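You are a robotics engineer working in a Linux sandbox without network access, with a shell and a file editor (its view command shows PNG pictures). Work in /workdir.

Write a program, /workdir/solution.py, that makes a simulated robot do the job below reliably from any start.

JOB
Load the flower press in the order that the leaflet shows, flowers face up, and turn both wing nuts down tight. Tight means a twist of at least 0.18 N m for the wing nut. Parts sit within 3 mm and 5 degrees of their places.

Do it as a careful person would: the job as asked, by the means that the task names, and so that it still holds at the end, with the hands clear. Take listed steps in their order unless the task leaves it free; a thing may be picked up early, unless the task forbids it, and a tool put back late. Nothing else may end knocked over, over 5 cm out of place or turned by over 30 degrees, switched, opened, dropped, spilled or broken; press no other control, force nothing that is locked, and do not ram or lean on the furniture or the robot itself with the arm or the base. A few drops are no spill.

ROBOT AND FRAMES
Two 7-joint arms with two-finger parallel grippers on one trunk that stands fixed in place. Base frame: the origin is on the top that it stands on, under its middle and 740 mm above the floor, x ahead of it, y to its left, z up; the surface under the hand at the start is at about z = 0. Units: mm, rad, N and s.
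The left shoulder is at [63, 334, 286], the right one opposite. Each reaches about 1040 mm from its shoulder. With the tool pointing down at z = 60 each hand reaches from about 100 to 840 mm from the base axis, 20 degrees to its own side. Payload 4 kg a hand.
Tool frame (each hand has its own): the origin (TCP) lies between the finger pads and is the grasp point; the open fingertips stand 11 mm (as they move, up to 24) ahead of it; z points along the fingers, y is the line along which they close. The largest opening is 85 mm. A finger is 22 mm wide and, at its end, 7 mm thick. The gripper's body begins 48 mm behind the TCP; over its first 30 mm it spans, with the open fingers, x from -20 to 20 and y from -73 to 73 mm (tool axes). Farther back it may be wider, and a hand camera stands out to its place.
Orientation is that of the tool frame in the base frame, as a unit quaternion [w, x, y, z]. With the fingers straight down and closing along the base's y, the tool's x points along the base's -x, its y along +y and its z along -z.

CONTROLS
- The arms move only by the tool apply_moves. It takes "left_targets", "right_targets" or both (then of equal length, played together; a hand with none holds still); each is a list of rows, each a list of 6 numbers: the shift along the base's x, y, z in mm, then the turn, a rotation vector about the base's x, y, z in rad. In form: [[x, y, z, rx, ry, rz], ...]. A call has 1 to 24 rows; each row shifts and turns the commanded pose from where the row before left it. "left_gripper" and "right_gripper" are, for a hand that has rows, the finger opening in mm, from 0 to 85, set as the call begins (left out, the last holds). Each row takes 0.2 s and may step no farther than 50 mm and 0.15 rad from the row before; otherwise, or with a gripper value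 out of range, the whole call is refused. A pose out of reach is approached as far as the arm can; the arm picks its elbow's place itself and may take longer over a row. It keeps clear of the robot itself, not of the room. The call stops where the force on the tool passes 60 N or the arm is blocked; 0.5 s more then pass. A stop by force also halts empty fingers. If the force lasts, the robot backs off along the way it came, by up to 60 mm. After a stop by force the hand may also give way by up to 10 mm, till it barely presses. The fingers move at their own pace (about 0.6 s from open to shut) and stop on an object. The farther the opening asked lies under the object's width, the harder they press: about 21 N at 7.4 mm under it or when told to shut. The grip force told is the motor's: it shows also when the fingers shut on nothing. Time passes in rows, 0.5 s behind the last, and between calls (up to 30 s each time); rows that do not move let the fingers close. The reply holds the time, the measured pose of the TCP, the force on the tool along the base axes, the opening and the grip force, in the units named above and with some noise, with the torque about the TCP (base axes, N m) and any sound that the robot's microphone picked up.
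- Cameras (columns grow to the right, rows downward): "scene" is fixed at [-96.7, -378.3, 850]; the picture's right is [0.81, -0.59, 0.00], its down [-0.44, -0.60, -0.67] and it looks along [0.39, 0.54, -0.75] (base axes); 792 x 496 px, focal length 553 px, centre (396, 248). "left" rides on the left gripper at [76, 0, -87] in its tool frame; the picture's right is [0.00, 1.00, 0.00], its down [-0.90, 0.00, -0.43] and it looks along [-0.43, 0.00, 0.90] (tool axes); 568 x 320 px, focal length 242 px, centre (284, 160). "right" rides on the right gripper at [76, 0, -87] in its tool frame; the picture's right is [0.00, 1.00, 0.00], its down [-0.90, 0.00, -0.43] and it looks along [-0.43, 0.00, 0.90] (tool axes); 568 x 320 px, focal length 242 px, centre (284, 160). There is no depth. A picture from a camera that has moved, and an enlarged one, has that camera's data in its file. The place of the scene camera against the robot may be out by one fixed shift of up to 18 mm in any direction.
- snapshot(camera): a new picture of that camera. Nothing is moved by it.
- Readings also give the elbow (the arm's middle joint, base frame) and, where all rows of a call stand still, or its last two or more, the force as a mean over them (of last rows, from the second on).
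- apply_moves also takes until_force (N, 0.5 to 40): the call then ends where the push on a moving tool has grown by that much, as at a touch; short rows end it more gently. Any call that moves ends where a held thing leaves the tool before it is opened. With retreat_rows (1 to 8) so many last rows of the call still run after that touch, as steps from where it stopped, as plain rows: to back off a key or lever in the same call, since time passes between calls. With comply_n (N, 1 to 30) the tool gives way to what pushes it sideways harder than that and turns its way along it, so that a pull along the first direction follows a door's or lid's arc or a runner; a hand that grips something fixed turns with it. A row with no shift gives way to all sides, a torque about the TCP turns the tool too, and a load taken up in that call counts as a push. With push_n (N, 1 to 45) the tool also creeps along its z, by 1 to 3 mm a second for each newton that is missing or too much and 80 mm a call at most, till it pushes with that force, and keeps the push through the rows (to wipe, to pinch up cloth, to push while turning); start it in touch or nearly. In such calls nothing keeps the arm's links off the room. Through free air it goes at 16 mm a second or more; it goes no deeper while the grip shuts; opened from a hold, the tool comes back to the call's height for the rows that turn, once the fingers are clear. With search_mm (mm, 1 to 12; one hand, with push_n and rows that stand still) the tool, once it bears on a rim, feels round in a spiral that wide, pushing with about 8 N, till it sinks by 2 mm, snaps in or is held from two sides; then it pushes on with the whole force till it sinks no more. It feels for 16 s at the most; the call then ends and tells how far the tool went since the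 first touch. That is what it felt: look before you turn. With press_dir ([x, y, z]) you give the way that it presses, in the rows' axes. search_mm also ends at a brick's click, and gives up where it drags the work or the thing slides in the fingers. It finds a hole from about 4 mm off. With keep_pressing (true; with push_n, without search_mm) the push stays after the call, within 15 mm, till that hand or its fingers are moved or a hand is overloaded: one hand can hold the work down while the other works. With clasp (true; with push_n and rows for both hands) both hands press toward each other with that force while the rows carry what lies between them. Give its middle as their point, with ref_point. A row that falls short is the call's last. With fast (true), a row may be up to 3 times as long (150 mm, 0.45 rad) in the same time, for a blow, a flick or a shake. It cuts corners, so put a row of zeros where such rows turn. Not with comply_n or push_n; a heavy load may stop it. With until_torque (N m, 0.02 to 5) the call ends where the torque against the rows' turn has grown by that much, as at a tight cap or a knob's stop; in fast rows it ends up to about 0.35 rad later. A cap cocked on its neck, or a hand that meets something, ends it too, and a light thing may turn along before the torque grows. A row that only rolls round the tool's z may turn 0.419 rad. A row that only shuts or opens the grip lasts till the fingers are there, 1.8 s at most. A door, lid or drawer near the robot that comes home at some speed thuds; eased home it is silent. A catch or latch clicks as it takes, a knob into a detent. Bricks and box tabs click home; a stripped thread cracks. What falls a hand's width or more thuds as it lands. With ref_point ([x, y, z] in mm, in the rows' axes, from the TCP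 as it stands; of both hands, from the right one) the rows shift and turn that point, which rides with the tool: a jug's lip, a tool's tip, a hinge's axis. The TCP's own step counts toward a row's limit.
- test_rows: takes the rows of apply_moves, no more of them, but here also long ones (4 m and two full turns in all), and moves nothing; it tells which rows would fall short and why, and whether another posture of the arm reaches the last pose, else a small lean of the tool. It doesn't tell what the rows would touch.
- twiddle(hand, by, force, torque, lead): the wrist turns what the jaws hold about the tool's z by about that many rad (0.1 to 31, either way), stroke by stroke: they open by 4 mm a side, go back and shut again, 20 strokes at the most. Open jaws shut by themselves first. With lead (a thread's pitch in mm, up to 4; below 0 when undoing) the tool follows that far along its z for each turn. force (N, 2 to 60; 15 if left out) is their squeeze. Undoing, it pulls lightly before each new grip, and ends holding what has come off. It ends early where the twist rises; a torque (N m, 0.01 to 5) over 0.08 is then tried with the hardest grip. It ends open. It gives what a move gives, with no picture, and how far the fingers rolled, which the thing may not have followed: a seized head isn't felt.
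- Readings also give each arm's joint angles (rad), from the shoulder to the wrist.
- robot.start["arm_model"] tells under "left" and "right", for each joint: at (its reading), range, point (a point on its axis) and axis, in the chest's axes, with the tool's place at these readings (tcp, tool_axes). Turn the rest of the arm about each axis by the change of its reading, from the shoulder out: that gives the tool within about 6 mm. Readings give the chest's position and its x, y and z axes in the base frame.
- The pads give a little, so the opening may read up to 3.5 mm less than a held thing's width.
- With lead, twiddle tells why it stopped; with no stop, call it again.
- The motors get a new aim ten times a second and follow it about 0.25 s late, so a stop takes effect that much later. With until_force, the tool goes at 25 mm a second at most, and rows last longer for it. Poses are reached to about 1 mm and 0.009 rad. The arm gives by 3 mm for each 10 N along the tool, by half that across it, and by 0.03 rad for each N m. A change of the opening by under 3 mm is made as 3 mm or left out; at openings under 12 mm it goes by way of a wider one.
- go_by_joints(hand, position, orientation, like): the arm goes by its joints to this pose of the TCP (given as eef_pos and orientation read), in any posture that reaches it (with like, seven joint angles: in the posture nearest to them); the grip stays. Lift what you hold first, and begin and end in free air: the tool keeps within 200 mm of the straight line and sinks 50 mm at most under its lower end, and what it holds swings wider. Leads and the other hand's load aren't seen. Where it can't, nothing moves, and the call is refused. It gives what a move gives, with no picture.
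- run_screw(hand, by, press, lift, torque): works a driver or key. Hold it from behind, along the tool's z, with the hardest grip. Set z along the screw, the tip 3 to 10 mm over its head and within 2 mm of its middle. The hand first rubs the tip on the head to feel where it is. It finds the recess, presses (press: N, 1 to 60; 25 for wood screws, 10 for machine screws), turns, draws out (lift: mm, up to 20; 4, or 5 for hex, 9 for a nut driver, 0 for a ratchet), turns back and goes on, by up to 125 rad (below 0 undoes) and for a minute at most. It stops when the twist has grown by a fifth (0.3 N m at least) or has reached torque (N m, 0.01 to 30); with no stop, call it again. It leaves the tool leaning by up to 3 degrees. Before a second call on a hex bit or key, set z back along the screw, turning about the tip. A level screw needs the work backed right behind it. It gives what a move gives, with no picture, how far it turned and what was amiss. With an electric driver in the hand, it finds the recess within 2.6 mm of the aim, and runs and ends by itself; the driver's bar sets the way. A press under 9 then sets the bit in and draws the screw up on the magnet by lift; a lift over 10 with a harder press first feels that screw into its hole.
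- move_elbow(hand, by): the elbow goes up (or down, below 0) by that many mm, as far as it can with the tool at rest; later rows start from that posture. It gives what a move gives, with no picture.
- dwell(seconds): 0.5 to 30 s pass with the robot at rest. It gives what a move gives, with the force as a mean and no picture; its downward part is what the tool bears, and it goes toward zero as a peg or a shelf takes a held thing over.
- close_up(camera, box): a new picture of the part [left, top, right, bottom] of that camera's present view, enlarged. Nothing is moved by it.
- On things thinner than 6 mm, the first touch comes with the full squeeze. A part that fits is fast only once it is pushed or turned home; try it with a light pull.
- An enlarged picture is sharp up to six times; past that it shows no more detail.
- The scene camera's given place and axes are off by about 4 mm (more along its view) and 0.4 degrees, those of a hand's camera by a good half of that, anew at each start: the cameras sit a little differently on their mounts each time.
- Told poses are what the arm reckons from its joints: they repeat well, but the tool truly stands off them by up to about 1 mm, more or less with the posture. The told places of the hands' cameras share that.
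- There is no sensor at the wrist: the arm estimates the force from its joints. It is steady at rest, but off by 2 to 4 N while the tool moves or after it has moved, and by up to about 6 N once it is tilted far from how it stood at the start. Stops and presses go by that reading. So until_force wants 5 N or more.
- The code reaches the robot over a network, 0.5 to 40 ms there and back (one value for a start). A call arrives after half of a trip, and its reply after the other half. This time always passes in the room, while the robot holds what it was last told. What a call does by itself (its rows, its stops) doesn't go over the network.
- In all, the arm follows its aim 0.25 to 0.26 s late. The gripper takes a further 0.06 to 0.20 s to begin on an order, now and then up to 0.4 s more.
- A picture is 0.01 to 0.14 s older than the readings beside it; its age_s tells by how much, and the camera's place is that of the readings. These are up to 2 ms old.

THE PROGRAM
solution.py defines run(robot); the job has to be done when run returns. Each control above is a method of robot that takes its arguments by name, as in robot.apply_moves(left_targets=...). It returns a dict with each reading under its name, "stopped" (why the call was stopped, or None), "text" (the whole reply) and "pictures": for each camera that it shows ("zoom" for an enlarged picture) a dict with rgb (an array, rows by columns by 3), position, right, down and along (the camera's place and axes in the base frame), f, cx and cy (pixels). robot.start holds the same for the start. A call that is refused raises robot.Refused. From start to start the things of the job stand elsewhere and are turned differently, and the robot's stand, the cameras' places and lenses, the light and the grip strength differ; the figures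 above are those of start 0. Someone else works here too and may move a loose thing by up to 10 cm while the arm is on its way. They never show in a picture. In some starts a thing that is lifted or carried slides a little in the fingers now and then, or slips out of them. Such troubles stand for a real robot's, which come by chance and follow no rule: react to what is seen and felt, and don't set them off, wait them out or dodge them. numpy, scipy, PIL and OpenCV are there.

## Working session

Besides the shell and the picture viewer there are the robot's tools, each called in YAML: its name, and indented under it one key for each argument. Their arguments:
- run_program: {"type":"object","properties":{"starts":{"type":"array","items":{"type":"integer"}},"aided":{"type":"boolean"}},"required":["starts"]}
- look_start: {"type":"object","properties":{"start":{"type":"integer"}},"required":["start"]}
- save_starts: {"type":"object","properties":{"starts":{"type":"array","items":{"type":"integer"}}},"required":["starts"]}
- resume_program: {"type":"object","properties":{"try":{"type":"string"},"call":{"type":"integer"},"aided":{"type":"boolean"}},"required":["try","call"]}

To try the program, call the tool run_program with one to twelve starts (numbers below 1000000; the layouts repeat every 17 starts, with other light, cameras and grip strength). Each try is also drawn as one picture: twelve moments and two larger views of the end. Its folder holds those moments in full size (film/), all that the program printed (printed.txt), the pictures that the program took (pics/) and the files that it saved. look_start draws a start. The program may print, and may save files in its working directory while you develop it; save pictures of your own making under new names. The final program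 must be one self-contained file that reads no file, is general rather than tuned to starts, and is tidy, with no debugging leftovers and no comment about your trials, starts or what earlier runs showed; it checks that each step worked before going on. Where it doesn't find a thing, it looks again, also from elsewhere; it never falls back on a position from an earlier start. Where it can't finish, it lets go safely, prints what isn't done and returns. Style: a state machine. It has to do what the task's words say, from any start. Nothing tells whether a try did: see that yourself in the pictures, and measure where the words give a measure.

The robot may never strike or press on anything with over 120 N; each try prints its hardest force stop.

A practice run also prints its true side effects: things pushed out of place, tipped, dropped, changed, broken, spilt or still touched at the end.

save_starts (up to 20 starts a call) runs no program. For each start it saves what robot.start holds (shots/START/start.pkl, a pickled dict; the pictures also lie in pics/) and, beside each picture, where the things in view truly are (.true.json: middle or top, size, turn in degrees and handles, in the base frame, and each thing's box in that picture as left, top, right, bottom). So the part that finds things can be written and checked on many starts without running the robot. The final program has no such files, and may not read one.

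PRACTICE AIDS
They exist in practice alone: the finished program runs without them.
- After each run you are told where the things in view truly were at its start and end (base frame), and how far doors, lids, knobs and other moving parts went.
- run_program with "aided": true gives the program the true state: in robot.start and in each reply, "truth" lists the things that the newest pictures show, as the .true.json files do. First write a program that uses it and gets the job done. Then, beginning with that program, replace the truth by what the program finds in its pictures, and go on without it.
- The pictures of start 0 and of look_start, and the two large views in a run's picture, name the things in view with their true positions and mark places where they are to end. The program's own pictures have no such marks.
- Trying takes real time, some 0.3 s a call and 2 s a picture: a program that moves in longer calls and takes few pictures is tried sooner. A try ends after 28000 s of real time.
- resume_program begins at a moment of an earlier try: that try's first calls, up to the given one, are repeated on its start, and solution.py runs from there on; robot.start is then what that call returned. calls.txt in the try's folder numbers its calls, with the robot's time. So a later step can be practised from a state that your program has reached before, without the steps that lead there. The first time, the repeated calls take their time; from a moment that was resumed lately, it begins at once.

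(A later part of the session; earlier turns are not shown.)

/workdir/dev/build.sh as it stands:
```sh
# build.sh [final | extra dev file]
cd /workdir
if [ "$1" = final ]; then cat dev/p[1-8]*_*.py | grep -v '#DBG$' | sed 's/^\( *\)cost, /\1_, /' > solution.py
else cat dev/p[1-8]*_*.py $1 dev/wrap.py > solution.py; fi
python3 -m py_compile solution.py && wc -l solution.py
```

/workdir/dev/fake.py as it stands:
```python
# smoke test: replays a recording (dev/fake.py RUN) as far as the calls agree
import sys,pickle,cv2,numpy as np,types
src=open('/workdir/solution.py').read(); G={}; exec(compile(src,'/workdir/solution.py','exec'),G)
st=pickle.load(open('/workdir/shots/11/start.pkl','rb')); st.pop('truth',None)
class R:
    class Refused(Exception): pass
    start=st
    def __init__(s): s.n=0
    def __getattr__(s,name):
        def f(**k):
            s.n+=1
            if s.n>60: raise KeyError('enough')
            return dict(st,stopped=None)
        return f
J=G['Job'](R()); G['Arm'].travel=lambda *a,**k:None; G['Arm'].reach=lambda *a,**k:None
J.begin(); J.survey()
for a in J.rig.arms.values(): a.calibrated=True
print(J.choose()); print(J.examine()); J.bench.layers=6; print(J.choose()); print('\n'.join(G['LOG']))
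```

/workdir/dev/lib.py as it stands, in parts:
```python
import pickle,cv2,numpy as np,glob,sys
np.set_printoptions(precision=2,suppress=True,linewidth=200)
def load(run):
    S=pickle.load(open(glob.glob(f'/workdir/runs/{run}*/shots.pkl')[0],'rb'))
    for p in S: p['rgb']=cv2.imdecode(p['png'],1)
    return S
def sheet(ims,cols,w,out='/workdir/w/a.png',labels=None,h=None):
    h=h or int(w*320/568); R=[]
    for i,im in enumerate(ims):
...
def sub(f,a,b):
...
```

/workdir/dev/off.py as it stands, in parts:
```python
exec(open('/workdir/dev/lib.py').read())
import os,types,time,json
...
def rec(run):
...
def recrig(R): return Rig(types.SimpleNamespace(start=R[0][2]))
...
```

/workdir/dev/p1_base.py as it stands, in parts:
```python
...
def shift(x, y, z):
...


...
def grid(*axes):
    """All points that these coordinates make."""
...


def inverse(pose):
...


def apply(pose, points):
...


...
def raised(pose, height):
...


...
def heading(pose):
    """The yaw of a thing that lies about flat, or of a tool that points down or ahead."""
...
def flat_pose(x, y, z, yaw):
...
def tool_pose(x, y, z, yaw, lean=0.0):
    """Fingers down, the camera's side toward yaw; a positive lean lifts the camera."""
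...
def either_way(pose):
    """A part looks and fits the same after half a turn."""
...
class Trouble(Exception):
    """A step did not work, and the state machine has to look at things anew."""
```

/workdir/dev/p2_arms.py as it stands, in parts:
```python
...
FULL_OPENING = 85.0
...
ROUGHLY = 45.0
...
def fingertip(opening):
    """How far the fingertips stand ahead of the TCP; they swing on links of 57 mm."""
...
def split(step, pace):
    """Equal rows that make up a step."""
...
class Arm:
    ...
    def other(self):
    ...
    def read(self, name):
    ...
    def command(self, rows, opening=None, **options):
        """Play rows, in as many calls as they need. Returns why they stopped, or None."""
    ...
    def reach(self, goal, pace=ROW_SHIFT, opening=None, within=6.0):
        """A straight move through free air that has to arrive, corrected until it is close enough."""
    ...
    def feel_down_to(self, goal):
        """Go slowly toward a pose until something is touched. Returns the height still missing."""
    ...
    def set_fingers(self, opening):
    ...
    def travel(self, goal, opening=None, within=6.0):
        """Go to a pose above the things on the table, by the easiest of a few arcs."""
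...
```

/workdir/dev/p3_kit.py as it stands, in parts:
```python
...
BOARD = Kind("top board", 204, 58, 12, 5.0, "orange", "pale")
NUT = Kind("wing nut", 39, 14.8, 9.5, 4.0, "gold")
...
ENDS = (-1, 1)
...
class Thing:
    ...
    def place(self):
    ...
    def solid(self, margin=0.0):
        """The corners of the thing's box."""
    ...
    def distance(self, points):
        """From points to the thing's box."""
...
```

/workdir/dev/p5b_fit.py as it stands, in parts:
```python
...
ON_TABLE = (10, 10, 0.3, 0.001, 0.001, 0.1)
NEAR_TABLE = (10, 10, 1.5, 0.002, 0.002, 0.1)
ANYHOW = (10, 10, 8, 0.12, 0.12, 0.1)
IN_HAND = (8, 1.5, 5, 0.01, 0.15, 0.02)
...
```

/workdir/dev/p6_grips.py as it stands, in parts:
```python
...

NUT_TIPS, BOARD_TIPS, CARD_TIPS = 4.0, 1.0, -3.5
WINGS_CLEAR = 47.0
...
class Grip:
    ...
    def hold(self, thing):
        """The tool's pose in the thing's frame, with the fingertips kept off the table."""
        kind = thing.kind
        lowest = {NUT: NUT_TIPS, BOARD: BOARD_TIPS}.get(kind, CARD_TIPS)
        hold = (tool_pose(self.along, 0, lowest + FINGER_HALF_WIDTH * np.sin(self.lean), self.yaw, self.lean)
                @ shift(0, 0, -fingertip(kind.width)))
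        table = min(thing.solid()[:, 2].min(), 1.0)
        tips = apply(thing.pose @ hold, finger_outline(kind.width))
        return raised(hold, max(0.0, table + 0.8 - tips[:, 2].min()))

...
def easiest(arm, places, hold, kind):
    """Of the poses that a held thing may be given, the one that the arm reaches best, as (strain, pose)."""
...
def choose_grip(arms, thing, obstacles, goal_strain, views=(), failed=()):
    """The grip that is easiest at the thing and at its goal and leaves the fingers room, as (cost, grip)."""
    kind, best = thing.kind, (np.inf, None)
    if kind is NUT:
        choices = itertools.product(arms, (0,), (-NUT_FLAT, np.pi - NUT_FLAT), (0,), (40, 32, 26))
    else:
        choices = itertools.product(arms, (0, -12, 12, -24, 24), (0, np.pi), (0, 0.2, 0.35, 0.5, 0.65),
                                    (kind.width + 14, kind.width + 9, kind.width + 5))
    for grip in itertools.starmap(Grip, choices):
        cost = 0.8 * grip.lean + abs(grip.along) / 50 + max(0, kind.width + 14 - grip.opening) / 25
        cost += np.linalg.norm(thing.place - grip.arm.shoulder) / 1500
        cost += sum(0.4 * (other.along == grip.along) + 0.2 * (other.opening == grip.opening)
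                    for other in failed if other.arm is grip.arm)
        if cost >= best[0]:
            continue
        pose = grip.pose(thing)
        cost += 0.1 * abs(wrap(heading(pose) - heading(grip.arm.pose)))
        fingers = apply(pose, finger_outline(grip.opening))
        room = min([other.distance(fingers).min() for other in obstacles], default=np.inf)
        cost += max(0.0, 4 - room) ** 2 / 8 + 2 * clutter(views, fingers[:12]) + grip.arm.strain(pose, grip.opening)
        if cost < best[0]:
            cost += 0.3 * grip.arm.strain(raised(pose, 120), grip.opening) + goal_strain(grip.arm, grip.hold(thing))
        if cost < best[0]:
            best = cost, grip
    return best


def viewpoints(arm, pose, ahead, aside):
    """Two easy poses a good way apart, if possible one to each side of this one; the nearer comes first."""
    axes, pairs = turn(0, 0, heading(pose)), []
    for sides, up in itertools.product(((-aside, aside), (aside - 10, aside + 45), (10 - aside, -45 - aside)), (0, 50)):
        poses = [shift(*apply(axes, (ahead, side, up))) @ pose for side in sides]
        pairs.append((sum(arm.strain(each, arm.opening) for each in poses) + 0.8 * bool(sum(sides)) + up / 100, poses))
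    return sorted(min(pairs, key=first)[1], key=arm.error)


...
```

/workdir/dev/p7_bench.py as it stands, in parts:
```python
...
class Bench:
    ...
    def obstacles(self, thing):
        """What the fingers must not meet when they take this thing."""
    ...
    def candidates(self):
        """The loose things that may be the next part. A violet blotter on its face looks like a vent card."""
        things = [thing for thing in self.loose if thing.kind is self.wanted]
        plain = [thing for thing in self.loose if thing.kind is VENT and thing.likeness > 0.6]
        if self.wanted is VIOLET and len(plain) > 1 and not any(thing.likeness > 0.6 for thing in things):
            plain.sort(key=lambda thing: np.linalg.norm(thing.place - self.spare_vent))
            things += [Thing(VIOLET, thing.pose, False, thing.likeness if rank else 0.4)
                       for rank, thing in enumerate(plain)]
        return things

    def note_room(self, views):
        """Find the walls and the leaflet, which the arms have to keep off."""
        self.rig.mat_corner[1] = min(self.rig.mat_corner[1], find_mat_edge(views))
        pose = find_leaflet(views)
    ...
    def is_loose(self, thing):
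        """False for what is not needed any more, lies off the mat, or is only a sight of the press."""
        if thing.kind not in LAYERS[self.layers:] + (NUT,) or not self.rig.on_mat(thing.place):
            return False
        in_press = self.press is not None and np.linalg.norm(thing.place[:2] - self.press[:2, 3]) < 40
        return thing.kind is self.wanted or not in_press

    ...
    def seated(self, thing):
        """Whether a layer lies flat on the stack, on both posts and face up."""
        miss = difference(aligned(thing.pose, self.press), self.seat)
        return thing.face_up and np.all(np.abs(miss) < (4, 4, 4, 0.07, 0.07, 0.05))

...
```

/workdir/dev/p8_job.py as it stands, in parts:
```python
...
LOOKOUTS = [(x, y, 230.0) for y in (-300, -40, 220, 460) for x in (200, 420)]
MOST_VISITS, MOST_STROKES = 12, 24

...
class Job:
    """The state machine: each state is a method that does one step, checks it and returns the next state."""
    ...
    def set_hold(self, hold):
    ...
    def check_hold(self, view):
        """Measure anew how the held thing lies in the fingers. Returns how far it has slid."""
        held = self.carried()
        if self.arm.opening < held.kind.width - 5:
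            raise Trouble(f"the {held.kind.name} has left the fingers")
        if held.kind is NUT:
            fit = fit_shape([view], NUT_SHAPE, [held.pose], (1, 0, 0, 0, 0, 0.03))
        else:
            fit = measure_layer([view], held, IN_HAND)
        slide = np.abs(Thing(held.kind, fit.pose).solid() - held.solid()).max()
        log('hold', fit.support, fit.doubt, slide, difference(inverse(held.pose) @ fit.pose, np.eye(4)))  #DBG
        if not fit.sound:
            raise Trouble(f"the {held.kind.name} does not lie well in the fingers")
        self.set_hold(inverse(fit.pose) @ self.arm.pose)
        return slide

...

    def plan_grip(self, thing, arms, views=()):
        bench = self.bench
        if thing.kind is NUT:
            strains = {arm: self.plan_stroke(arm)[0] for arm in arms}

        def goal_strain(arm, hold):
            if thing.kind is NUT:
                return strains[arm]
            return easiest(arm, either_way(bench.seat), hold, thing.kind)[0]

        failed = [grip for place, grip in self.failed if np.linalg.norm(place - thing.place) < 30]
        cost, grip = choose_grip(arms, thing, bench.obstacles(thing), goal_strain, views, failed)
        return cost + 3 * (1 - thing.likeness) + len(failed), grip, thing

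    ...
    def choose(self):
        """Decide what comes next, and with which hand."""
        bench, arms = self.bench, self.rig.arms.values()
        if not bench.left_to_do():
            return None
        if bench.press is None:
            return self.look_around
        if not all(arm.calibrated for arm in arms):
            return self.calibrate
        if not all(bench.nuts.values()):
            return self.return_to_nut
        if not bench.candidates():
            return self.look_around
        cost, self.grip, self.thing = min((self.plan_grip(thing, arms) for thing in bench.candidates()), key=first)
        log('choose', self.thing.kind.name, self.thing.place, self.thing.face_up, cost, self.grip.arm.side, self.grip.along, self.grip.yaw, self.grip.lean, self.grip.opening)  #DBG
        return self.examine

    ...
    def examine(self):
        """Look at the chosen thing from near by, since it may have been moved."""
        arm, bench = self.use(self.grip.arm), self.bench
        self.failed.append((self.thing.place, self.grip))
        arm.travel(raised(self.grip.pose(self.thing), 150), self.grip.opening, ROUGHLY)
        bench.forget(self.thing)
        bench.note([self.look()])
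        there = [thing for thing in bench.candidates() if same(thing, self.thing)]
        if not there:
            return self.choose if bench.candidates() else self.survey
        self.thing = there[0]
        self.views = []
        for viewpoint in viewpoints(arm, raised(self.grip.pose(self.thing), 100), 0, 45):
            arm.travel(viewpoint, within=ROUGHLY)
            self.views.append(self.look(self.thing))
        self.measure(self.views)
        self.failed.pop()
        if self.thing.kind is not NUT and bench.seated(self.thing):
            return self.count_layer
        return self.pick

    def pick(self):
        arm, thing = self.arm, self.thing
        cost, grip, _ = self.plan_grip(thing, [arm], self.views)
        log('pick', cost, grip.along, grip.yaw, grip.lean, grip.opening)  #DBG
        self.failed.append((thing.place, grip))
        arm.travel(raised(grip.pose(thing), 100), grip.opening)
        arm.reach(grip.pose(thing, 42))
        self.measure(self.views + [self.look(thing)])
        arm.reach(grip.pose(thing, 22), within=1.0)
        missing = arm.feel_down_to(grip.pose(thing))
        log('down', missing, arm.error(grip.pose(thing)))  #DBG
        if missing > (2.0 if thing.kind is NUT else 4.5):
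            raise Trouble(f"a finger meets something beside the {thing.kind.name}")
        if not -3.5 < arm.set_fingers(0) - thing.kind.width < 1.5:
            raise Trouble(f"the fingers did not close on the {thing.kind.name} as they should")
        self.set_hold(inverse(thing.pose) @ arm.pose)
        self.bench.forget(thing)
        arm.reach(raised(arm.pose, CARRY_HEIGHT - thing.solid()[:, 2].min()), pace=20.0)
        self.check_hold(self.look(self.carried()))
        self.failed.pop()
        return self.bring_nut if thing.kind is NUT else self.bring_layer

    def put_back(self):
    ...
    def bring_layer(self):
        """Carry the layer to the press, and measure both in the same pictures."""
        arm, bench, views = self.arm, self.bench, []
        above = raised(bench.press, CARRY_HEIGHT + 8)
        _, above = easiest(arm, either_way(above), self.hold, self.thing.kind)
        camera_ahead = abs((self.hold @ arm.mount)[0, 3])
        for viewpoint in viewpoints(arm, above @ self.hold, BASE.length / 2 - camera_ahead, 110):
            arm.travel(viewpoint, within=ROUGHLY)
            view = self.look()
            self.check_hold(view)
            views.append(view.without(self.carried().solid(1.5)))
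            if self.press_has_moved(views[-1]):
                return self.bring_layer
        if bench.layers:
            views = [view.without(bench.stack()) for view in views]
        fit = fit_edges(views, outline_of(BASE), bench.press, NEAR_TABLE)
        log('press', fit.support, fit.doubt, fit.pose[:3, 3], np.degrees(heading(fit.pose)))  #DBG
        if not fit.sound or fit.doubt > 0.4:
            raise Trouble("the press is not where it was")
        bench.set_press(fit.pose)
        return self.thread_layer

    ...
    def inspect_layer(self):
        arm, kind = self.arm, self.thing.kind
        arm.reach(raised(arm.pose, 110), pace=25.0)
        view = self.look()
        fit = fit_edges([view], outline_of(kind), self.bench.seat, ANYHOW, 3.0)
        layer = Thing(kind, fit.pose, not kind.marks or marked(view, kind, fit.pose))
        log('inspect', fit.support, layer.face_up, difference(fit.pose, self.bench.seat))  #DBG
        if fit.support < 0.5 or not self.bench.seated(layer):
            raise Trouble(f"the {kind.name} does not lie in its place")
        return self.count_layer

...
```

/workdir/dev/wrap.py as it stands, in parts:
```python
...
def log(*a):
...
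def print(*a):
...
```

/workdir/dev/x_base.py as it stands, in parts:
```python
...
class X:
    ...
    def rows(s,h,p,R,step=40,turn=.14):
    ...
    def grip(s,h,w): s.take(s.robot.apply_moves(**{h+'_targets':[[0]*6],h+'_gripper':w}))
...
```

View /workdir/w/a.png

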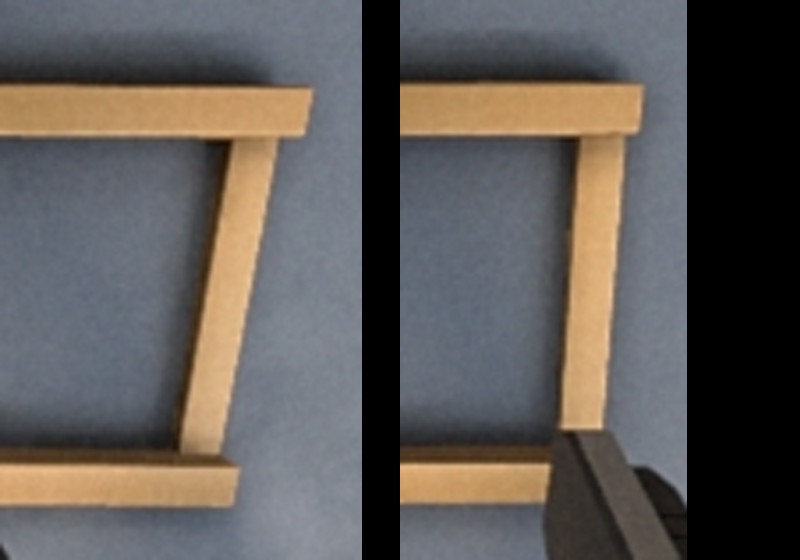

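```bash
cd /workdir && cat > /tmp/e1.py <<'E'
exec(open('/workdir/dev/lib.py').read())
sub('p6','4.0, 1.0, -3.5','4.0, 0.0, -5.5')
sub('p6','''with the fingertips kept off the table."""''','''with the fingertips at most brushing the table."""''')
sub('p6','''        table = min(thing.solid()[:, 2].min(), 1.0)
''','')
sub('p6','max(0.0, table + 0.8 - tips[:, 2].min())','max(0.0, -0.7 - tips[:, 2].min())')
sub('p6','''        cost = 0.8 * grip.lean + abs''','''        cost = (0.8 if thing.place[2] > 6 else 4.0) * grip.lean + abs''')
sub('p5b','''NEAR_TABLE = (10, 10, 1.5, 0.002, 0.002, 0.1)
''','''ON_POSTS = (3, 3, 3, 0.01, 0.01, 0.03)
''')
sub('p8','bench.press, NEAR_TABLE)','bench.press, ON_TABLE)')
sub('p8','if not fit.sound or fit.doubt > 0.4:','if not fit.sound:')
sub('p8','self.bench.seat, ANYHOW, 3.0)','self.bench.seat, ON_POSTS, 3.0)')
sub('p7','''        return thing.face_up and np.all(np.abs(miss) < (4, 4, 4, 0.07, 0.07, 0.05))''','''        return thing.face_up and np.all(np.abs(miss) < (4, 4, 4.5, 0.08, 0.08, 0.05))''')
sub('p7','''                       for rank, thing in enumerate(plain)]
        return things
''','''                       for rank, thing in enumerate(plain)]
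        return [thing for thing in things if thing.likeness > 0.6 and self.in_press(thing)] or things

    def in_press(self, thing):
        return self.press is not None and np.linalg.norm(thing.place[:2] - self.press[:2, 3]) < 40
''')
sub('p7','''        in_press = self.press is not None and np.linalg.norm(thing.place[:2] - self.press[:2, 3]) < 40
        return thing.kind is self.wanted or not in_press''','''        return thing.kind is self.wanted or not self.in_press(thing)''')
sub('p6','''def viewpoints(arm''','''def way_out(thing, obstacles):
    """The sideways shift that takes a card downhill, or else to where it has most room."""
    def room(way):
        edges = apply(thing.pose, grid(np.linspace(-80, 80, 9), (-27, 27), (0,))) + way
        return min(np.mean(np.minimum(other.distance(edges), 15)) for other in obstacles) - 5 * way[2]

    return max((side * 40 * thing.pose[:3, 1] for side in ENDS), key=room) * (1, 1, 0)


def viewpoints(arm''')
sub('p8','''            return self.count_layer
        return self.pick

''','''            return self.count_layer
        tries = len(self.failed_at(self.thing))
        askew = abs(self.thing.pose[2, 1]) > 0.17
        if self.thing.kind not in (NUT, BOARD) and (tries % 3 != 2 if askew else tries % 3 == 2):
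            return self.drag
        return self.pick

    def drag(self):
        """Slide a card that leans on something, or is hemmed in, with the fingertips on its face."""
        arm, thing = self.arm, self.thing
        self.failed.append((thing.place, self.grip))
        middle = apply(thing.pose, (0, 0, thing.kind.height))
        pose = tool_pose(*middle + (0, 0, fingertip(DRAG_OPENING)), heading(self.grip.pose(thing)))
        arm.travel(raised(pose, 100), DRAG_OPENING)
        arm.reach(raised(pose, 20))
        arm.feel_down_to(raised(pose, -4))
        way = way_out(thing, self.bench.obstacles(thing))
        arm.command(split(np.r_[way, 0, 0, 0], 3.0), push_n=DRAG_PUSH)
        log('drag', way, arm.pose[:3, 3] - pose[:3, 3], arm.read('wrist_force'))  #DBG
        arm.reach(raised(arm.pose, 60), pace=20.0)
        thing.pose = shift(*way / 2) @ thing.pose
        self.bench.loose.append(thing)
        return self.examine

''')
sub('p8','''        failed = [grip for place, grip in self.failed if np.linalg.norm(place - thing.place) < 30]
''','''        failed = self.failed_at(thing)
''')
sub('p8','''    def plan_grip(self''','''    def failed_at(self, thing):
        """The grips that have not worked on a thing where it lies now."""
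        return [grip for place, grip in self.failed if np.linalg.norm((place - thing.place)[:2]) < 25]

    def plan_grip(self''')
sub('p8','''        log('down', missing''','''        if missing > 2.5 and thing.kind is not NUT:
            # Spreading the fingers nudges a close neighbour aside.
            arm.set_fingers(min(grip.opening + 20, FULL_OPENING))
            arm.set_fingers(grip.opening)
            log('spread', missing)  #DBG
            missing = arm.feel_down_to(grip.pose(thing))
        log('down', missing''')
sub('p8','''(2.0 if thing.kind is NUT else 4.5)''','''(2.0 if thing.kind is NUT else 6.0)''')
sub('p8','''MOST_VISITS, MOST_STROKES''','''DRAG_OPENING, DRAG_PUSH = 14.0, 8.0
MOST_VISITS, MOST_STROKES''')
sub('p8','''        self.bench.loose.append(thing)
        return self.examine''','''        return self.examine''')
E
python3 /tmp/e1.py; cat > dev/drop.py <<'E'


# dev only: make carried things fall at a random place near the press
_bring = {'bring_layer': Job.bring_layer, 'bring_nut': Job.bring_nut}
DROPPED = collections.Counter()
def _dropper(name):
    def state(self):
        key = self.bench.layers, len(self.bench.nuts)
        if key[0] in DROP_AT and DROPPED[key] < 1:
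            DROPPED[key] += 1
            rng = np.random.default_rng(int(abs(self.rig.robot.start['left_eef_pos'][0] * 10)) + key[0] + key[1])
            for _ in range(30):
                above = self.bench.press @ flat_pose(rng.uniform(-50, 50), rng.uniform(-90, 90), 96, rng.uniform(-.4, .4))
                s, above = easiest(self.arm, either_way(above), self.hold, self.thing.kind)
                if s < 0.7: break
            self.arm.travel(above @ self.hold, within=ROUGHLY)
            log('DROP', self.thing.kind.name, (inverse(self.bench.press) @ above)[:3, 3])
            self.arm.set_fingers(80)
            raise Trouble('dropped on purpose') if not self.set_hold(None) else None
        return _bring[name](self)
    state.__name__ = name
    return state
DROP_AT = (0, 1, 2, 3, 4)
Job.bring_layer, Job.bring_nut = _dropper('bring_layer'), _dropper('bring_nut')
E
sh dev/build.sh; python3 dev/fake.py | tail -1
```

```text
1828 solution.py
   0    0 choose wing nut [167.69 121.83   0.  ] True 0.85 right 0 2.75 0 40
```

run_program:
  starts: [11,0,14,15,4,3]

```text
start 11: the program ran to its end; ended at 1148 s after 999 calls; force stops 0; side effects: none; picture: runs/019_start11/film.png
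truly, at the start (base frame, mm): press base middle [299.0, -19.0, 30.0], turned -65.0 degrees; vent card middle [406.0, -274.0, 14.0], turned -76.0 degrees; violet blotter middle [215.0, 222.0, 14.0], turned -63.0 degrees; felt pad middle [373.0, 301.0, 14.0], turned -63.0 degrees; daisy blotter middle [320.0, -296.0, 14.0], turned -76.0 degrees; vent card middle [294.0, 261.0, 14.0], turned -63.0 degrees; top board middle [491.0, -253.0, 29.0], turned -76.0 degrees; wing nut middle [174.0, 127.0, 11.0], turned 102.0 degrees; wing nut middle [156.0, -65.0, 11.0], turned -50.0 degrees; flower press leaflet middle [615.0, 58.0, 133.0], turned -79.0 degrees; slatted rest middle [406.0, -274.0, 6.0], turned -76.0 degrees; slatted rest middle [294.0, 261.0, 6.0], turned -63.0 degrees
truly, at the end (base frame, mm): press base middle [325.0, -23.0, 30.0], turned -80.0 degrees; vent card middle [324.0, -24.0, 18.0], turned -80.0 degrees; violet blotter middle [325.0, -24.0, 22.0], turned -80.0 degrees; felt pad middle [325.0, -24.0, 26.0], turned 100.0 degrees; daisy blotter middle [325.0, -23.0, 30.0], turned -80.0 degrees; top board middle [325.0, -22.0, 53.0], turned -79.0 degrees; wing nut middle [139.0, 99.0, 6.0], turned 147.0 degrees; wing nut middle [339.0, -102.0, 58.0], turned -11.0 degrees; teal letter middle [136.0, 586.0, 42.0], turned -83.0 degrees; wooden bird middle [295.0, 659.0, 22.0], turned -67.0 degrees; pink letter middle [200.0, 680.0, 42.0], turned -73.0 degrees; purple letter middle [109.0, 673.0, 42.0], turned -76.0 degrees
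312 Setback: the wing nut has left the fingers
575 Setback: the left hand was stopped: stopped in row 1 (left hand): the held thing left the 
626 Setback: the left hand was stopped: stopped in row 1 (left hand): the held thing left the 
681 Setback: the left hand was stopped: stopped in row 1 (left hand): the held thing left the 
1148 Giving up: 'examine' keeps failing.
1148 Not done: a wing nut is not tight.

start 0: the program ran to its end; ended at 1353 s after 1285 calls; force stops 0; side effects: none; picture: runs/019_start0/film.png
truly, at the start (base frame, mm): press base middle [193.0, 173.0, 30.0], turned 134.0 degrees; vent card middle [383.0, -128.0, 14.0], turned -67.0 degrees; violet blotter middle [176.0, 389.0, 14.0], turned -58.0 degrees; felt pad middle [324.0, 484.0, 14.0], turned -58.0 degrees; daisy blotter middle [302.0, -163.0, 14.0], turned -67.0 degrees; vent card middle [250.0, 437.0, 14.0], turned -58.0 degrees; top board middle [477.0, -197.0, 26.0], turned -87.0 degrees; wing nut middle [128.0, 93.0, 11.0], turned -70.0 degrees; wing nut middle [249.0, 1.0, 11.0], turned -29.0 degrees; slatted rest middle [383.0, -128.0, 6.0], turned -67.0 degrees; flower press leaflet middle [607.0, 185.0, 133.0], turned -82.0 degrees; slatted rest middle [250.0, 437.0, 6.0], turned -58.0 degrees
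truly, at the end (base frame, mm): press base middle [208.0, 220.0, 30.0], turned 104.0 degrees; vent card middle [209.0, 220.0, 18.0], turned -76.0 degrees; violet blotter middle [209.0, 221.0, 22.0], turned -76.0 degrees; felt pad middle [209.0, 220.0, 26.0], turned -76.0 degrees; daisy blotter middle [208.0, 221.0, 30.0], turned 104.0 degrees; top board middle [209.0, 221.0, 53.0], turned -76.0 degrees; wing nut middle [227.0, 143.0, 58.0], turned -93.0 degrees; wing nut middle [190.0, 298.0, 58.0], turned 113.0 degrees
144 Setback: the right hand was stopped: stopped in row 5 (right hand): the held thing left th
296 Setback: the press is not where it was
336 Setback: the daisy blotter rests on a post
348 Setback: the daisy blotter rests on a post
1353 The press is loaded and both wing nuts are tight.

start 14: the program ran to its end; ended at 1053 s after 1079 calls; force stops 0; side effects: none; picture: runs/019_start14/film.png
truly, at the start (base frame, mm): press base middle [341.0, 146.0, 30.0], turned -79.0 degrees; vent card middle [308.0, -157.0, 14.0], turned -72.0 degrees; violet blotter middle [195.0, 423.0, 14.0], turned -72.0 degrees; felt pad middle [362.0, 477.0, 14.0], turned -72.0 degrees; daisy blotter middle [224.0, -184.0, 14.0], turned -72.0 degrees; vent card middle [278.0, 450.0, 14.0], turned -72.0 degrees; top board middle [379.0, -155.0, 29.0], turned 107.0 degrees; wing nut middle [173.0, 74.0, 11.0], turned 40.0 degrees; wing nut middle [238.0, 32.0, 11.0], turned -95.0 degrees; flower press leaflet middle [615.0, 199.0, 133.0], turned -79.0 degrees; slatted rest middle [308.0, -157.0, 6.0], turned -72.0 degrees; slatted rest middle [278.0, 450.0, 6.0], turned -72.0 degrees
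truly, at the end (base frame, mm): press base middle [361.0, 154.0, 30.0], turned -102.0 degrees; violet blotter middle [360.0, 154.0, 22.0], turned -102.0 degrees; top board middle [362.0, 155.0, 53.0], turned 78.0 degrees; wing nut middle [377.0, 233.0, 58.0], turned 89.0 degrees; wing nut middle [345.0, 76.0, 58.0], turned -119.0 degrees
466 Setback: the right hand was stopped: stopped in row 1 (right hand): the held thing left th
624 Setback: the left hand was stopped: stopped in row 1 (left hand): the held thing left the 
920 Setback: the right hand was stopped: stopped in row 1 (right hand): the held thing left th
1053 The press is loaded and both wing nuts are tight.

start 15: the program ran to its end; ended at 687 s after 618 calls; force stops 0; side effects: none; picture: runs/019_start15/film.png
truly, at the start (base frame, mm): press base middle [124.0, 59.0, 30.0], turned -41.0 degrees; vent card middle [372.0, -157.0, 14.0], turned -101.0 degrees; violet blotter middle [214.0, 379.0, 14.0], turned -57.0 degrees; felt pad middle [362.0, 474.0, 14.0], turned -57.0 degrees; daisy blotter middle [286.0, -142.0, 14.0], turned -100.0 degrees; vent card middle [288.0, 426.0, 14.0], turned -57.0 degrees; top board middle [449.0, -168.0, 29.0], turned 67.0 degrees; wing nut middle [204.0, 125.0, 11.0], turned 107.0 degrees; wing nut middle [264.0, 60.0, 11.0], turned -39.0 degrees; slatted rest middle [373.0, -158.0, 6.0], turned -100.0 degrees; flower press leaflet middle [615.0, 200.0, 133.0], turned -79.0 degrees; slatted rest middle [288.0, 426.0, 6.0], turned -57.0 degrees
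truly, at the end (base frame, mm): press base middle [117.0, 62.0, 30.0], turned -41.0 degrees; vent card middle [117.0, 61.0, 18.0], turned 139.0 degrees; violet blotter middle [148.0, 222.0, 2.0], turned 99.0 degrees; felt pad middle [115.0, 63.0, 61.0], turned 139.0 degrees; daisy blotter middle [286.0, -142.0, 14.0], turned -100.0 degrees; vent card middle [288.0, 426.0, 14.0], turned -57.0 degrees; top board middle [449.0, -168.0, 29.0], turned 67.0 degrees; wing nut middle [204.0, 125.0, 11.0], turned 106.0 degrees; wing nut middle [264.0, 60.0, 11.0], turned -39.0 degrees
140 Setback: the vent card rests on a post
150 Setback: the vent card rests on a post
183 Setback: the right hand was stopped: stopped in row 7 (right hand): the held thing left th
215 Setback: the right hand was stopped: stopped in row 4 (right hand): the held thing left th
673 Giving up: 'bring_layer' keeps failing.
687 Not done: the felt pad is not in the press; the daisy blotter is not in the press; the ven

start 4: the program ran to its end; ended at 1311 s after 1621 calls; force stops 0; side effects: none; picture: runs/019_start4/film.png
truly, at the start (base frame, mm): press base middle [377.0, -30.0, 30.0], turned -79.0 degrees; vent card middle [423.0, -334.0, 14.0], turned -60.0 degrees; violet blotter middle [178.0, 197.0, 14.0], turned -60.0 degrees; felt pad middle [331.0, 284.0, 14.0], turned -60.0 degrees; daisy blotter middle [347.0, -378.0, 14.0], turned -60.0 degrees; vent card middle [254.0, 240.0, 14.0], turned -60.0 degrees; top board middle [475.0, -272.0, 29.0], turned 134.0 degrees; wing nut middle [230.0, -144.0, 11.0], turned 113.0 degrees; wing nut middle [296.0, -221.0, 11.0], turned 47.0 degrees; flower press leaflet middle [650.0, 23.0, 133.0], turned -79.0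 degrees; slatted rest middle [423.0, -334.0, 6.0], turned -60.0 degrees; slatted rest middle [254.0, 240.0, 6.0], turned -60.0 degrees
truly, at the end (base frame, mm): press base middle [399.0, -41.0, 30.0], turned -89.0 degrees; vent card middle [399.0, -42.0, 18.0], turned -90.0 degrees; violet blotter middle [399.0, -42.0, 22.0], turned -90.0 degrees; felt pad middle [399.0, -43.0, 26.0], turned -90.0 degrees; daisy blotter middle [399.0, -41.0, 30.0], turned -90.0 degrees; top board middle [399.0, -40.0, 53.0], turned 91.0 degrees; wing nut middle [400.0, -121.0, 58.0], turned 178.0 degrees; wing nut middle [398.0, 39.0, 58.0], turned 22.0 degrees; wooden bird middle [331.0, 623.0, 22.0], turned -67.0 degrees
189 Setback: the press is not where it was
260 Setback: the press is not where it was
652 Setback: the left hand was stopped: stopped in row 1 (left hand): the held thing left the 
742 Setback: the left hand was stopped: stopped in row 1 (left hand): the held thing left the 
1311 The press is loaded and both wing nuts are tight.

start 3: the program ran to its end; ended at 1051 s after 1194 calls; force stops 0; side effects: none; picture: runs/019_start3/film.png
truly, at the start (base frame, mm): press base middle [328.0, 64.0, 30.0], turned -85.0 degrees; vent card middle [445.0, -205.0, 14.0], turned -93.0 degrees; violet blotter middle [220.0, 375.0, 14.0], turned -85.0 degrees; felt pad middle [396.0, 390.0, 14.0], turned -85.0 degrees; daisy blotter middle [357.0, -200.0, 14.0], turned -93.0 degrees; vent card middle [308.0, 382.0, 14.0], turned -85.0 degrees; top board middle [536.0, -301.0, 26.0], turned 58.0 degrees; wing nut middle [143.0, 146.0, 11.0], turned 176.0 degrees; wing nut middle [125.0, -65.0, 11.0], turned -105.0 degrees; flower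 press leaflet middle [615.0, 129.0, 133.0], turned -79.0 degrees; slatted rest middle [445.0, -205.0, 6.0], turned -93.0 degrees; slatted rest middle [308.0, 382.0, 6.0], turned -85.0 degrees
truly, at the end (base frame, mm): press base middle [333.0, 65.0, 30.0], turned -85.0 degrees; vent card middle [332.0, 65.0, 18.0], turned 95.0 degrees; violet blotter middle [332.0, 65.0, 22.0], turned -85.0 degrees; felt pad middle [332.0, 65.0, 26.0], turned 95.0 degrees; daisy blotter middle [332.0, 65.0, 30.0], turned 95.0 degrees; top board middle [333.0, 66.0, 53.0], turned 95.0 degrees; wing nut middle [340.0, -15.0, 58.0], turned 95.0 degrees; wing nut middle [325.0, 145.0, 58.0], turned 13.0 degrees
207 Setback: the felt pad rests on a post
713 Setback: the wing nut is not where it seemed to be
1051 The press is loaded and both wing nuts are tight.
```

```bash
cd /workdir; grep -v -e STATE -e ' hold ' -e survey runs/019_start3/log.txt | awk '$2>=300 && $2<=705' | grep -v -e 'measure' -e 'pick' | awk '/loaded press/{l=$0; next} /stroke /{print substr(l,24,40)} {print}' | cut -c1-170 | tail -n +12 | head -60
```

```text
 310  346 stroke plan 0.00 1.57 -1
 316  350 post 0.97 [336.23 -15.42  59.77] [-0.32  1.4   0.77]
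 321  354 nut down [-0.21 -0.   -2.9 ] [2.0, 0.2, 0.9]
0.94 [327.44  65.7    0.  ] 95.83
 350  370 stroke 0 [ 0.19  0.2   0.19  0.23  0.27  0.24  0.18  0.21  0.2   0.18  0.09  0.1   0.1  -0.01  0.11  0.13  0.09] turned -0.01 F [-1.0, 0.8, 11.1] 14.80 [335.9 -
 357  377 regrip 1 0.88 [335.82 -15.64  55.5 ] [ 0.27  0.65 -0.56 -0.01]
0.94 [328.05  66.01   0.  ] 95.76
 389  397 stroke 1 [0.09 0.2  0.13 0.17 0.17 0.19 0.17 0.12 0.14 0.1  0.14 0.25 0.26 0.22 0.19 0.19 0.2 ] turned -0.01 F [-2.5, -3.1, 26.4] 14.80 [336.4 -15.5  81.4]
 395  403 regrip 2 0.87 [336.18 -15.04  54.9 ] [-0.38  0.26  2.    0.01]
0.93 [329.07  67.01   0.  ] 95.04
 420  420 stroke 2 [0.11 0.14 0.1  0.23 0.16 0.18 0.14 0.16 0.21 0.19 0.15 0.15 0.11] turned 0.01 F [-1.9, -2.7, 27.0] 14.80 [336.2 -14.8  81.4]
 426  427 regrip 3 0.87 [336.63 -14.7   54.4 ] [-0.16  0.21  2.5  -0.01]
0.93 [328.39  67.08   0.  ] 96.19
 461  448 stroke 3 [0.12 0.21 0.11 0.17 0.21 0.2  0.12 0.18 0.16 0.15 0.18 0.16 0.19 0.17 0.19 0.19 0.2 ] turned -0.01 F [-4.8, -4.0, 25.8] 14.80 [337.3 -14.7  80.8]
 467  454 regrip 4 0.87 [337.15 -14.39  53.78] [-0.1   0.24  1.87  0.  ]
0.91 [329.38  67.19   0.  ] 95.76
 499  473 stroke 4 [0.25 0.18 0.25 0.17 0.11 0.12 0.16 0.14 0.2  0.18 0.14 0.21 0.17 0.14 0.19 0.18 0.21] turned 0.00 F [-1.9, -4.4, 23.3] 14.80 [337.8 -14.6  79. ]
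 506  480 regrip 5 0.87 [337.86 -14.09  52.98] [-0.09  0.38  2.5   0.  ]
0.92 [329.68  67.86   0.  ] 96.04
 538  500 stroke 5 [0.23 0.14 0.09 0.23 0.24 0.2  0.15 0.15 0.13 0.18 0.17 0.16 0.28 0.22 0.14 0.14] turned 0.00 F [-1.1, -1.8, 25.7] 14.80 [338.4 -13.6  79.3]
 544  507 regrip 6 0.87 [338.27 -13.41  52.42] [-0.03  0.25  1.94  0.  ]
0.91 [329.36  68.34   0.  ] 96.47
 604  536 stroke 6 [0.19 0.16 0.03 0.19 0.22 0.24 0.24 0.26 0.26 0.25 0.27 0.22 0.19 0.18 0.23 0.22 0.18 0.13 0.22 0.2  0.23 0.28 0.25 0.2  0.17 0.23 0.2  0.08 0.14] turn
 611  544 regrip 7 0.87 [338.56 -12.83  51.64] [-0.07  0.51  3.62  0.  ]
0.91 [329.85  68.53   0.  ] 96.26
 645  563 stroke 7 [0.16 0.08 0.09 0.09 0.21 0.21 0.24 0.21 0.21 0.19 0.19 0.24 0.29 0.18 0.18 0.14 0.09 0.11] turned 0.00 F [-2.8, -2.8, 27.2] 14.80 [338.9 -13.7  77.9]
 652  570 regrip 8 0.85 [338.82 -12.96  50.94] [-0.23  0.18  2.    0.01]
0.92 [329.67  69.01   0.  ] 96.62
 677  588 stroke 8 [0.08 0.21 0.14 0.14 0.17 0.16 0.25 0.19 0.12 0.09 0.12 0.16 0.1 ] turned -0.01 F [-3.0, -4.2, 25.2] 14.80 [339.4 -12.7  77.4]
 684  595 regrip 9 0.83 [339.36 -12.3   50.05] [-0.3  -0.13  1.5   0.01]
0.90 [329.55  69.13   0.  ] 96.69
 714  614 stroke 9 [0.2  0.2  0.2  0.19 0.12 0.17 0.11 0.21 0.12 0.06 0.18 0.15 0.14 0.15 0.14] turned -0.01 F [-1.9, -3.5, 26.3] 14.80 [339.  -12.6  76.5]
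 722  622 regrip 10 0.83 [339.12 -12.12  50.1 ] [0.38 0.42 2.75 0.  ]
0.92 [330.26  69.59   0.  ] 96.33
 738  635 stroke 10 [0.14 0.16 0.1  0.13 0.15 0.08 0.09 0.18 0.16 0.05] turned 0.00 F [-3.7, -1.1, 25.1] 14.80 [339.6 -11.8  76.6]
 745  642 regrip 11 0.82 [339.52 -11.76  49.33] [-0.12  0.3   1.44  0.01]
0.90 [330.35  69.86   0.  ] 96.76
 778  662 stroke 11 [0.19 0.22 0.2  0.13 0.12 0.1  0.17 0.13 0.16 0.18 0.14 0.2  0.18 0.18 0.25 0.31 0.26] turned -0.01 F [-2.4, -1.1, 27.3] 14.80 [340.2 -11.5  74.8]
 787  671 regrip 12 0.81 [339.93 -11.48  48.76] [-0.39  0.17  2.62  0.04]
0.91 [331.2   67.94   0.  ] 96.47
 798  679 stroke 12 [0.52 0.71] turned -0.00 F [-2.9, -3.5, 26.6] 15.10 [339.9 -11.2  76.7]
 806  685 inspect nut 0.83 [340.21 -11.53  48.7 ]
 806  685 PRINT A wing nut is tight.
 806  685 choose wing nut [125.   -66.62   0.  ] True 0.55 left 0 -0.39 0 40
```

```bash
cd /workdir && grep -h SOUND runs/019_*/log.txt | cut -c11-100 | sort | uniq -c; cat > dev/nutlog.py <<'E'
import sys,re,numpy as np
for run in sys.argv[1:]:
    print('==',run); last=None; out=''
    for l in open(f'/workdir/runs/{run}/log.txt'):
        w=l.split()
        if len(w)<4: continue
        if 'loaded press' in l: last=re.findall(r'-?\d+\.?\d*',l.split('press')[1])
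        elif w[2]=='stroke' and w[3]!='plan':
            t=np.array(re.findall(r'\[([^\]]*)\]',l)[0].split(),float); F=np.array(re.findall(r'\[([^\]]*)\]',l)[1].split(','),float)
            print(w[0],'s'+w[3],'n%d med %.2f max %.2f'%(len(t),np.median(t),t.max()),'turned',l.split('turned')[1].split()[0],'F',F.round().astype(int),'press %.0f %.0f %.1f'%tuple(float(last[i]) for i in(1,2,4)),t[-4:] if t.max()>.36 else '')
        elif w[2] in('PRINT','searched') and last or w[3]=='plan' or w[2]=='inspect' and w[3]=='nut': print(l[:110].rstrip())
E
python3 dev/nutlog.py 019_start14
```

```text
      1 SOUND heard: thud
== 019_start14
 297  316 stroke plan 0.00 1.83 -1
 299  318 stroke plan 0.00 1.57 -1
323 s0 n9 med -0.01 max 0.09 turned 0.00 F [-3 -6 13] press 342 148 100.8 
347 s1 n9 med 0.00 max 0.06 turned 0.00 F [-4 -5 26] press 342 148 100.8 
369 s2 n9 med -0.06 max 0.00 turned -0.01 F [-6 -8 27] press 342 148 101.1 
393 s3 n9 med 0.00 max 0.08 turned -0.00 F [-5 -7 26] press 342 149 101.1 
417 s4 n9 med -0.03 max 0.05 turned 0.00 F [-6 -5 26] press 342 149 100.9 
441 s5 n9 med -0.02 max 0.12 turned -0.00 F [-5 -7 28] press 343 149 101.2 
465 s6 n9 med -0.02 max 0.11 turned -0.00 F [-3 -8 26] press 343 149 101.3 
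 467  466 PRINT Setback: the right hand was stopped: stopped in row 1 (right hand): the held thing left the to
502 s6 n4 med 0.10 max 0.14 turned -0.00 F [-7  2 26] press 344 149 101.6 
528 s7 n10 med 0.10 max 0.19 turned 0.00 F [-7  4 26] press 345 149 101.3 
552 s8 n9 med 0.05 max 0.16 turned 0.00 F [-7  2 26] press 345 149 101.4 
578 s9 n10 med 0.09 max 0.23 turned 0.00 F [-6  5 26] press 346 149 101.4 
602 s10 n9 med 0.05 max 0.13 turned 0.00 F [-6  4 27] press 347 148 101.2 
634 s11 n11 med 0.32 max 0.56 turned 0.03 F [-6  4 24] press 348 148 99.6 [0.38 0.39 0.45 0.56]
 636  624 PRINT Setback: the left hand was stopped: stopped in row 1 (left hand): the held thing left the tool
673 s11 n1 med 0.56 max 0.56 turned 0.25 F [-6  2 23] press 371 147 85.2 [0.56]
 681  674 inspect nut 0.80 [363.33  65.83  48.81]
 681  674 PRINT A wing nut is tight.
 704  704 stroke plan 0.00 1.83 1
 723  736 searched [-4.05 -2.76 -6.46] 004, 0.178, 1.161, 0.688]
734 s0 n9 med -0.05 max 0.04 turned 0.03 F [-4 -3 12] press 361 147 80.8 
757 s1 n9 med 0.02 max 0.09 turned 0.01 F [-5 -8 23] press 360 148 80.3 
781 s2 n9 med -0.04 max 0.05 turned 0.01 F [-6 -9 26] press 361 149 80.0 
805 s3 n9 med -0.06 max 0.04 turned 0.01 F [-5 -8 26] press 361 150 79.9 
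829 s4 n9 med -0.02 max 0.08 turned 0.01 F [-3 -9 26] press 361 151 79.8 
853 s5 n9 med -0.04 max 0.04 turned 0.01 F [-7 -9 28] press 360 151 79.7 
877 s6 n9 med -0.01 max 0.07 turned 0.00 F [-5 -8 26] press 360 153 79.5 
899 s7 n9 med -0.04 max 0.07 turned 0.00 F [-5 -7 26] press 361 153 79.4 
924 s8 n9 med -0.03 max 0.07 turned 0.01 F [ -8 -10  25] press 361 155 78.8 
 926  920 PRINT Setback: the right hand was stopped: stopped in row 1 (right hand): the held thing left the to
960 s8 n4 med 0.14 max 0.18 turned -0.00 F [-9  0 25] press 362 156 79.3 
987 s9 n12 med 0.11 max 0.19 turned -0.01 F [-7  0 26] press 362 155 79.1 
1019 s10 n13 med 0.11 max 0.25 turned -0.01 F [-5  2 25] press 363 155 79.1 
1063 s11 n17 med 0.22 max 0.62 turned -0.00 F [-4  0 28] press 362 156 78.6 [0.41 0.43 0.53 0.62]
1071 1041 inspect nut 0.83 [377.41 232.66  48.51]
1071 1041 PRINT A wing nut is tight.
1079 1053 PRINT The press is loaded and both wing nuts are tight.
```

```bash
cd /workdir && cat > /tmp/v.py <<'E'
exec(open('/workdir/dev/off.py').read())
def brief(run,a,b,side):
    R=rec(run); rig=recrig(R); arm=rig.arms[side]
    for n in range(a,b+1):
        name,k,r=R[n]
        if isinstance(r,str) or 'clock' not in r: continue
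        rig.reading=r; rows=np.array(k.get(side+'_targets',[[0]*6])).sum(0)
        print(n,name[:6],rows[[2,5]],k.get(side+'_gripper',''),k.get('push_n',''),'%.1f'%r['clock'],arm.pose[:3,3].round(1),'yaw %.2f'%heading(arm.pose),'op',arm.opening,arm.read('wrist_force'),arm.read('moment')[2],(r['stopped'] or '')[:25])
brief('019_start14',462,472,'right'); brief('019_start14',628,640,'left'); brief('019_start14',668,676,'left')
E
python3 /tmp/v.py; grep -A14 '^ 636.*PRINT' runs/019_start14/log.txt | cut -c1-130 | grep -v survey; sed -n '/^def/,$p' /tmp/v.py | head -7 >> dev/off.py
```

```text
462 apply_ [ 0.   -0.35]  26.0 461.9 [359.4  68.7  76.9] yaw -0.92 op 14.9 [-6.1, -9.7, 28.5] -0.04 
463 apply_ [ 0.   -0.35]  26.0 463.0 [359.1  68.6  76.9] yaw -1.27 op 14.9 [-4.6, -8.0, 22.4] 0.04 
464 apply_ [ 0.  -0.3]  26.0 463.9 [358.8  68.5  76.8] yaw -1.57 op 14.9 [-2.7, -8.3, 26.1] -0.04 
466 apply_ [0. 0.] 47.0  465.5 [360.6  70.1  68.6] yaw -1.57 op 48.0 [0.5, -1.0, 8.8] -0.03 
467 apply_ [9.2  0.01]   466.0 [358.6  69.5  70.8] yaw -1.57 op 46.8 [1.1, -0.3, -0.7] -0.19 stopped in row 1 (right h
468 apply_ [59.2  0. ]   467.1 [358.6  69.3 129.8] yaw -1.57 op 46.8 [0.5, 2.2, -0.7] -0.1 
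469 move_e [0 0]   468.6 [358.8  69.3 129.8] yaw -1.57 op 46.8 [-0.8, 1.7, -0.2] -0.01 
470 apply_ [186.78   0.1 ] 85.0  471.3 [ 361.6 -134.5  316.7] yaw -1.47 op 85.2 [0.9, 0.4, -1.1] -0.18 
471 apply_ [133.3    0.07] 85.0  472.9 [ 329.4 -260.1  450.3] yaw -1.40 op 85.2 [0.8, 1.5, -0.1] -0.16 
629 apply_ [ 0.   -0.07]  26.0 619.2 [360.5  68.   73.7] yaw -2.01 op 14.9 [-6.6, 3.4, 25.6] 0.39 
631 apply_ [ 0.   -0.07]  26.0 620.0 [360.5  68.   73.7] yaw -2.08 op 14.9 [-7.9, 4.3, 28.7] 0.45 
633 apply_ [ 0.   -0.07]  26.0 620.9 [360.9  67.8  73.7] yaw -2.15 op 15.1 [-6.4, 3.9, 24.2] 0.56 
635 apply_ [0. 0.] 47.0  623.1 [362.3  67.   69.2] yaw -2.17 op 44.9 [-1.7, -0.5, 13.7] 0.08 
636 apply_ [5.5  0.01]   624.3 [359.9  68.8  69.5] yaw -2.16 op 47.3 [-0.9, -0.6, 0.2] 0.01 stopped in row 1 (left ha
637 apply_ [60.5  0. ]   625.4 [360.2  68.5 130. ] yaw -2.16 op 47.3 [-1.0, -0.9, -0.9] 0.19 
638 move_e [0 0]   626.6 [359.8  68.6 129.7] yaw -2.16 op 47.3 [-1.8, -0.8, -0.4] 0.06 
639 apply_ [70.3   0.88] 85.0  628.5 [415.8 195.9 200.1] yaw -1.28 op 85.2 [-1.0, -1.0, 0.0] 0.11 
640 apply_ [69.9   0.88] 85.0  630.6 [421.8 327.9 270.4] yaw -0.39 op 85.2 [-1.4, -1.2, -0.7] 0.02 
668 apply_ [-0.73 -0.  ]   664.5 [361.4  69.   76.3] yaw -2.10 op 47.3 [-2.0, -0.7, -0.3] 0.08 
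669 apply_ [ 0.77 -0.  ]   665.2 [361.6  67.3  77.6] yaw -2.10 op 47.3 [-1.9, -1.0, -0.4] 0.04 
670 apply_ [0. 0.] 0.0  666.8 [361.4  67.6  77.4] yaw -2.10 op 14.9 [-3.6, -1.6, 1.1] 0.07 
672 apply_ [ 0.   -0.35]  26.0 668.0 [363.   65.6  76.7] yaw -2.43 op 15.1 [-5.9, 1.9, 22.9] 0.56 
674 apply_ [0. 0.] 47.0  669.9 [363.2  66.6  69.1] yaw -2.45 op 47.5 [-2.1, -1.0, 9.9] 0.17 
675 apply_ [8.6  0.02]   670.6 [361.4  66.8  73.3] yaw -2.43 op 47.3 [-1.9, -0.8, -0.1] 0.04 
676 apply_ [ 4.4 -0. ]   671.4 [363.2  65.6  77.8] yaw -2.43 op 47.3 [-1.7, -0.4, 0.7] 0.07 
 636  624 PRINT Setback: the left hand was stopped: stopped in row 1 (left hand): the held thing left the tool; the commanded pose
 636  624 STATE recover
 646  636 STATE choose
 646  636 STATE return_to_nut
 653  647 STATE return_to_nut
 655  648 STATE return_to_nut
 657  650 loaded press 0.86 [348.8  148.05   0.  ] 99.65
 658  651 STATE regrip_nut
 664  658 regrip 11 0.83 [361.25  68.17  48.27] [-0.96 -1.02  2.44  1.44]
 670  667 STATE turn_nut
 671  667 loaded press 0.95 [348.55 148.77   0.  ] 99.65
 673  668 loaded press 0.94 [370.62 147.2    0.  ] 85.19
 673  668 stroke 11 [0.56] turned 0.25 F [-5.9, 1.9, 22.9] 15.10 [363.   65.6  76.7]
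```

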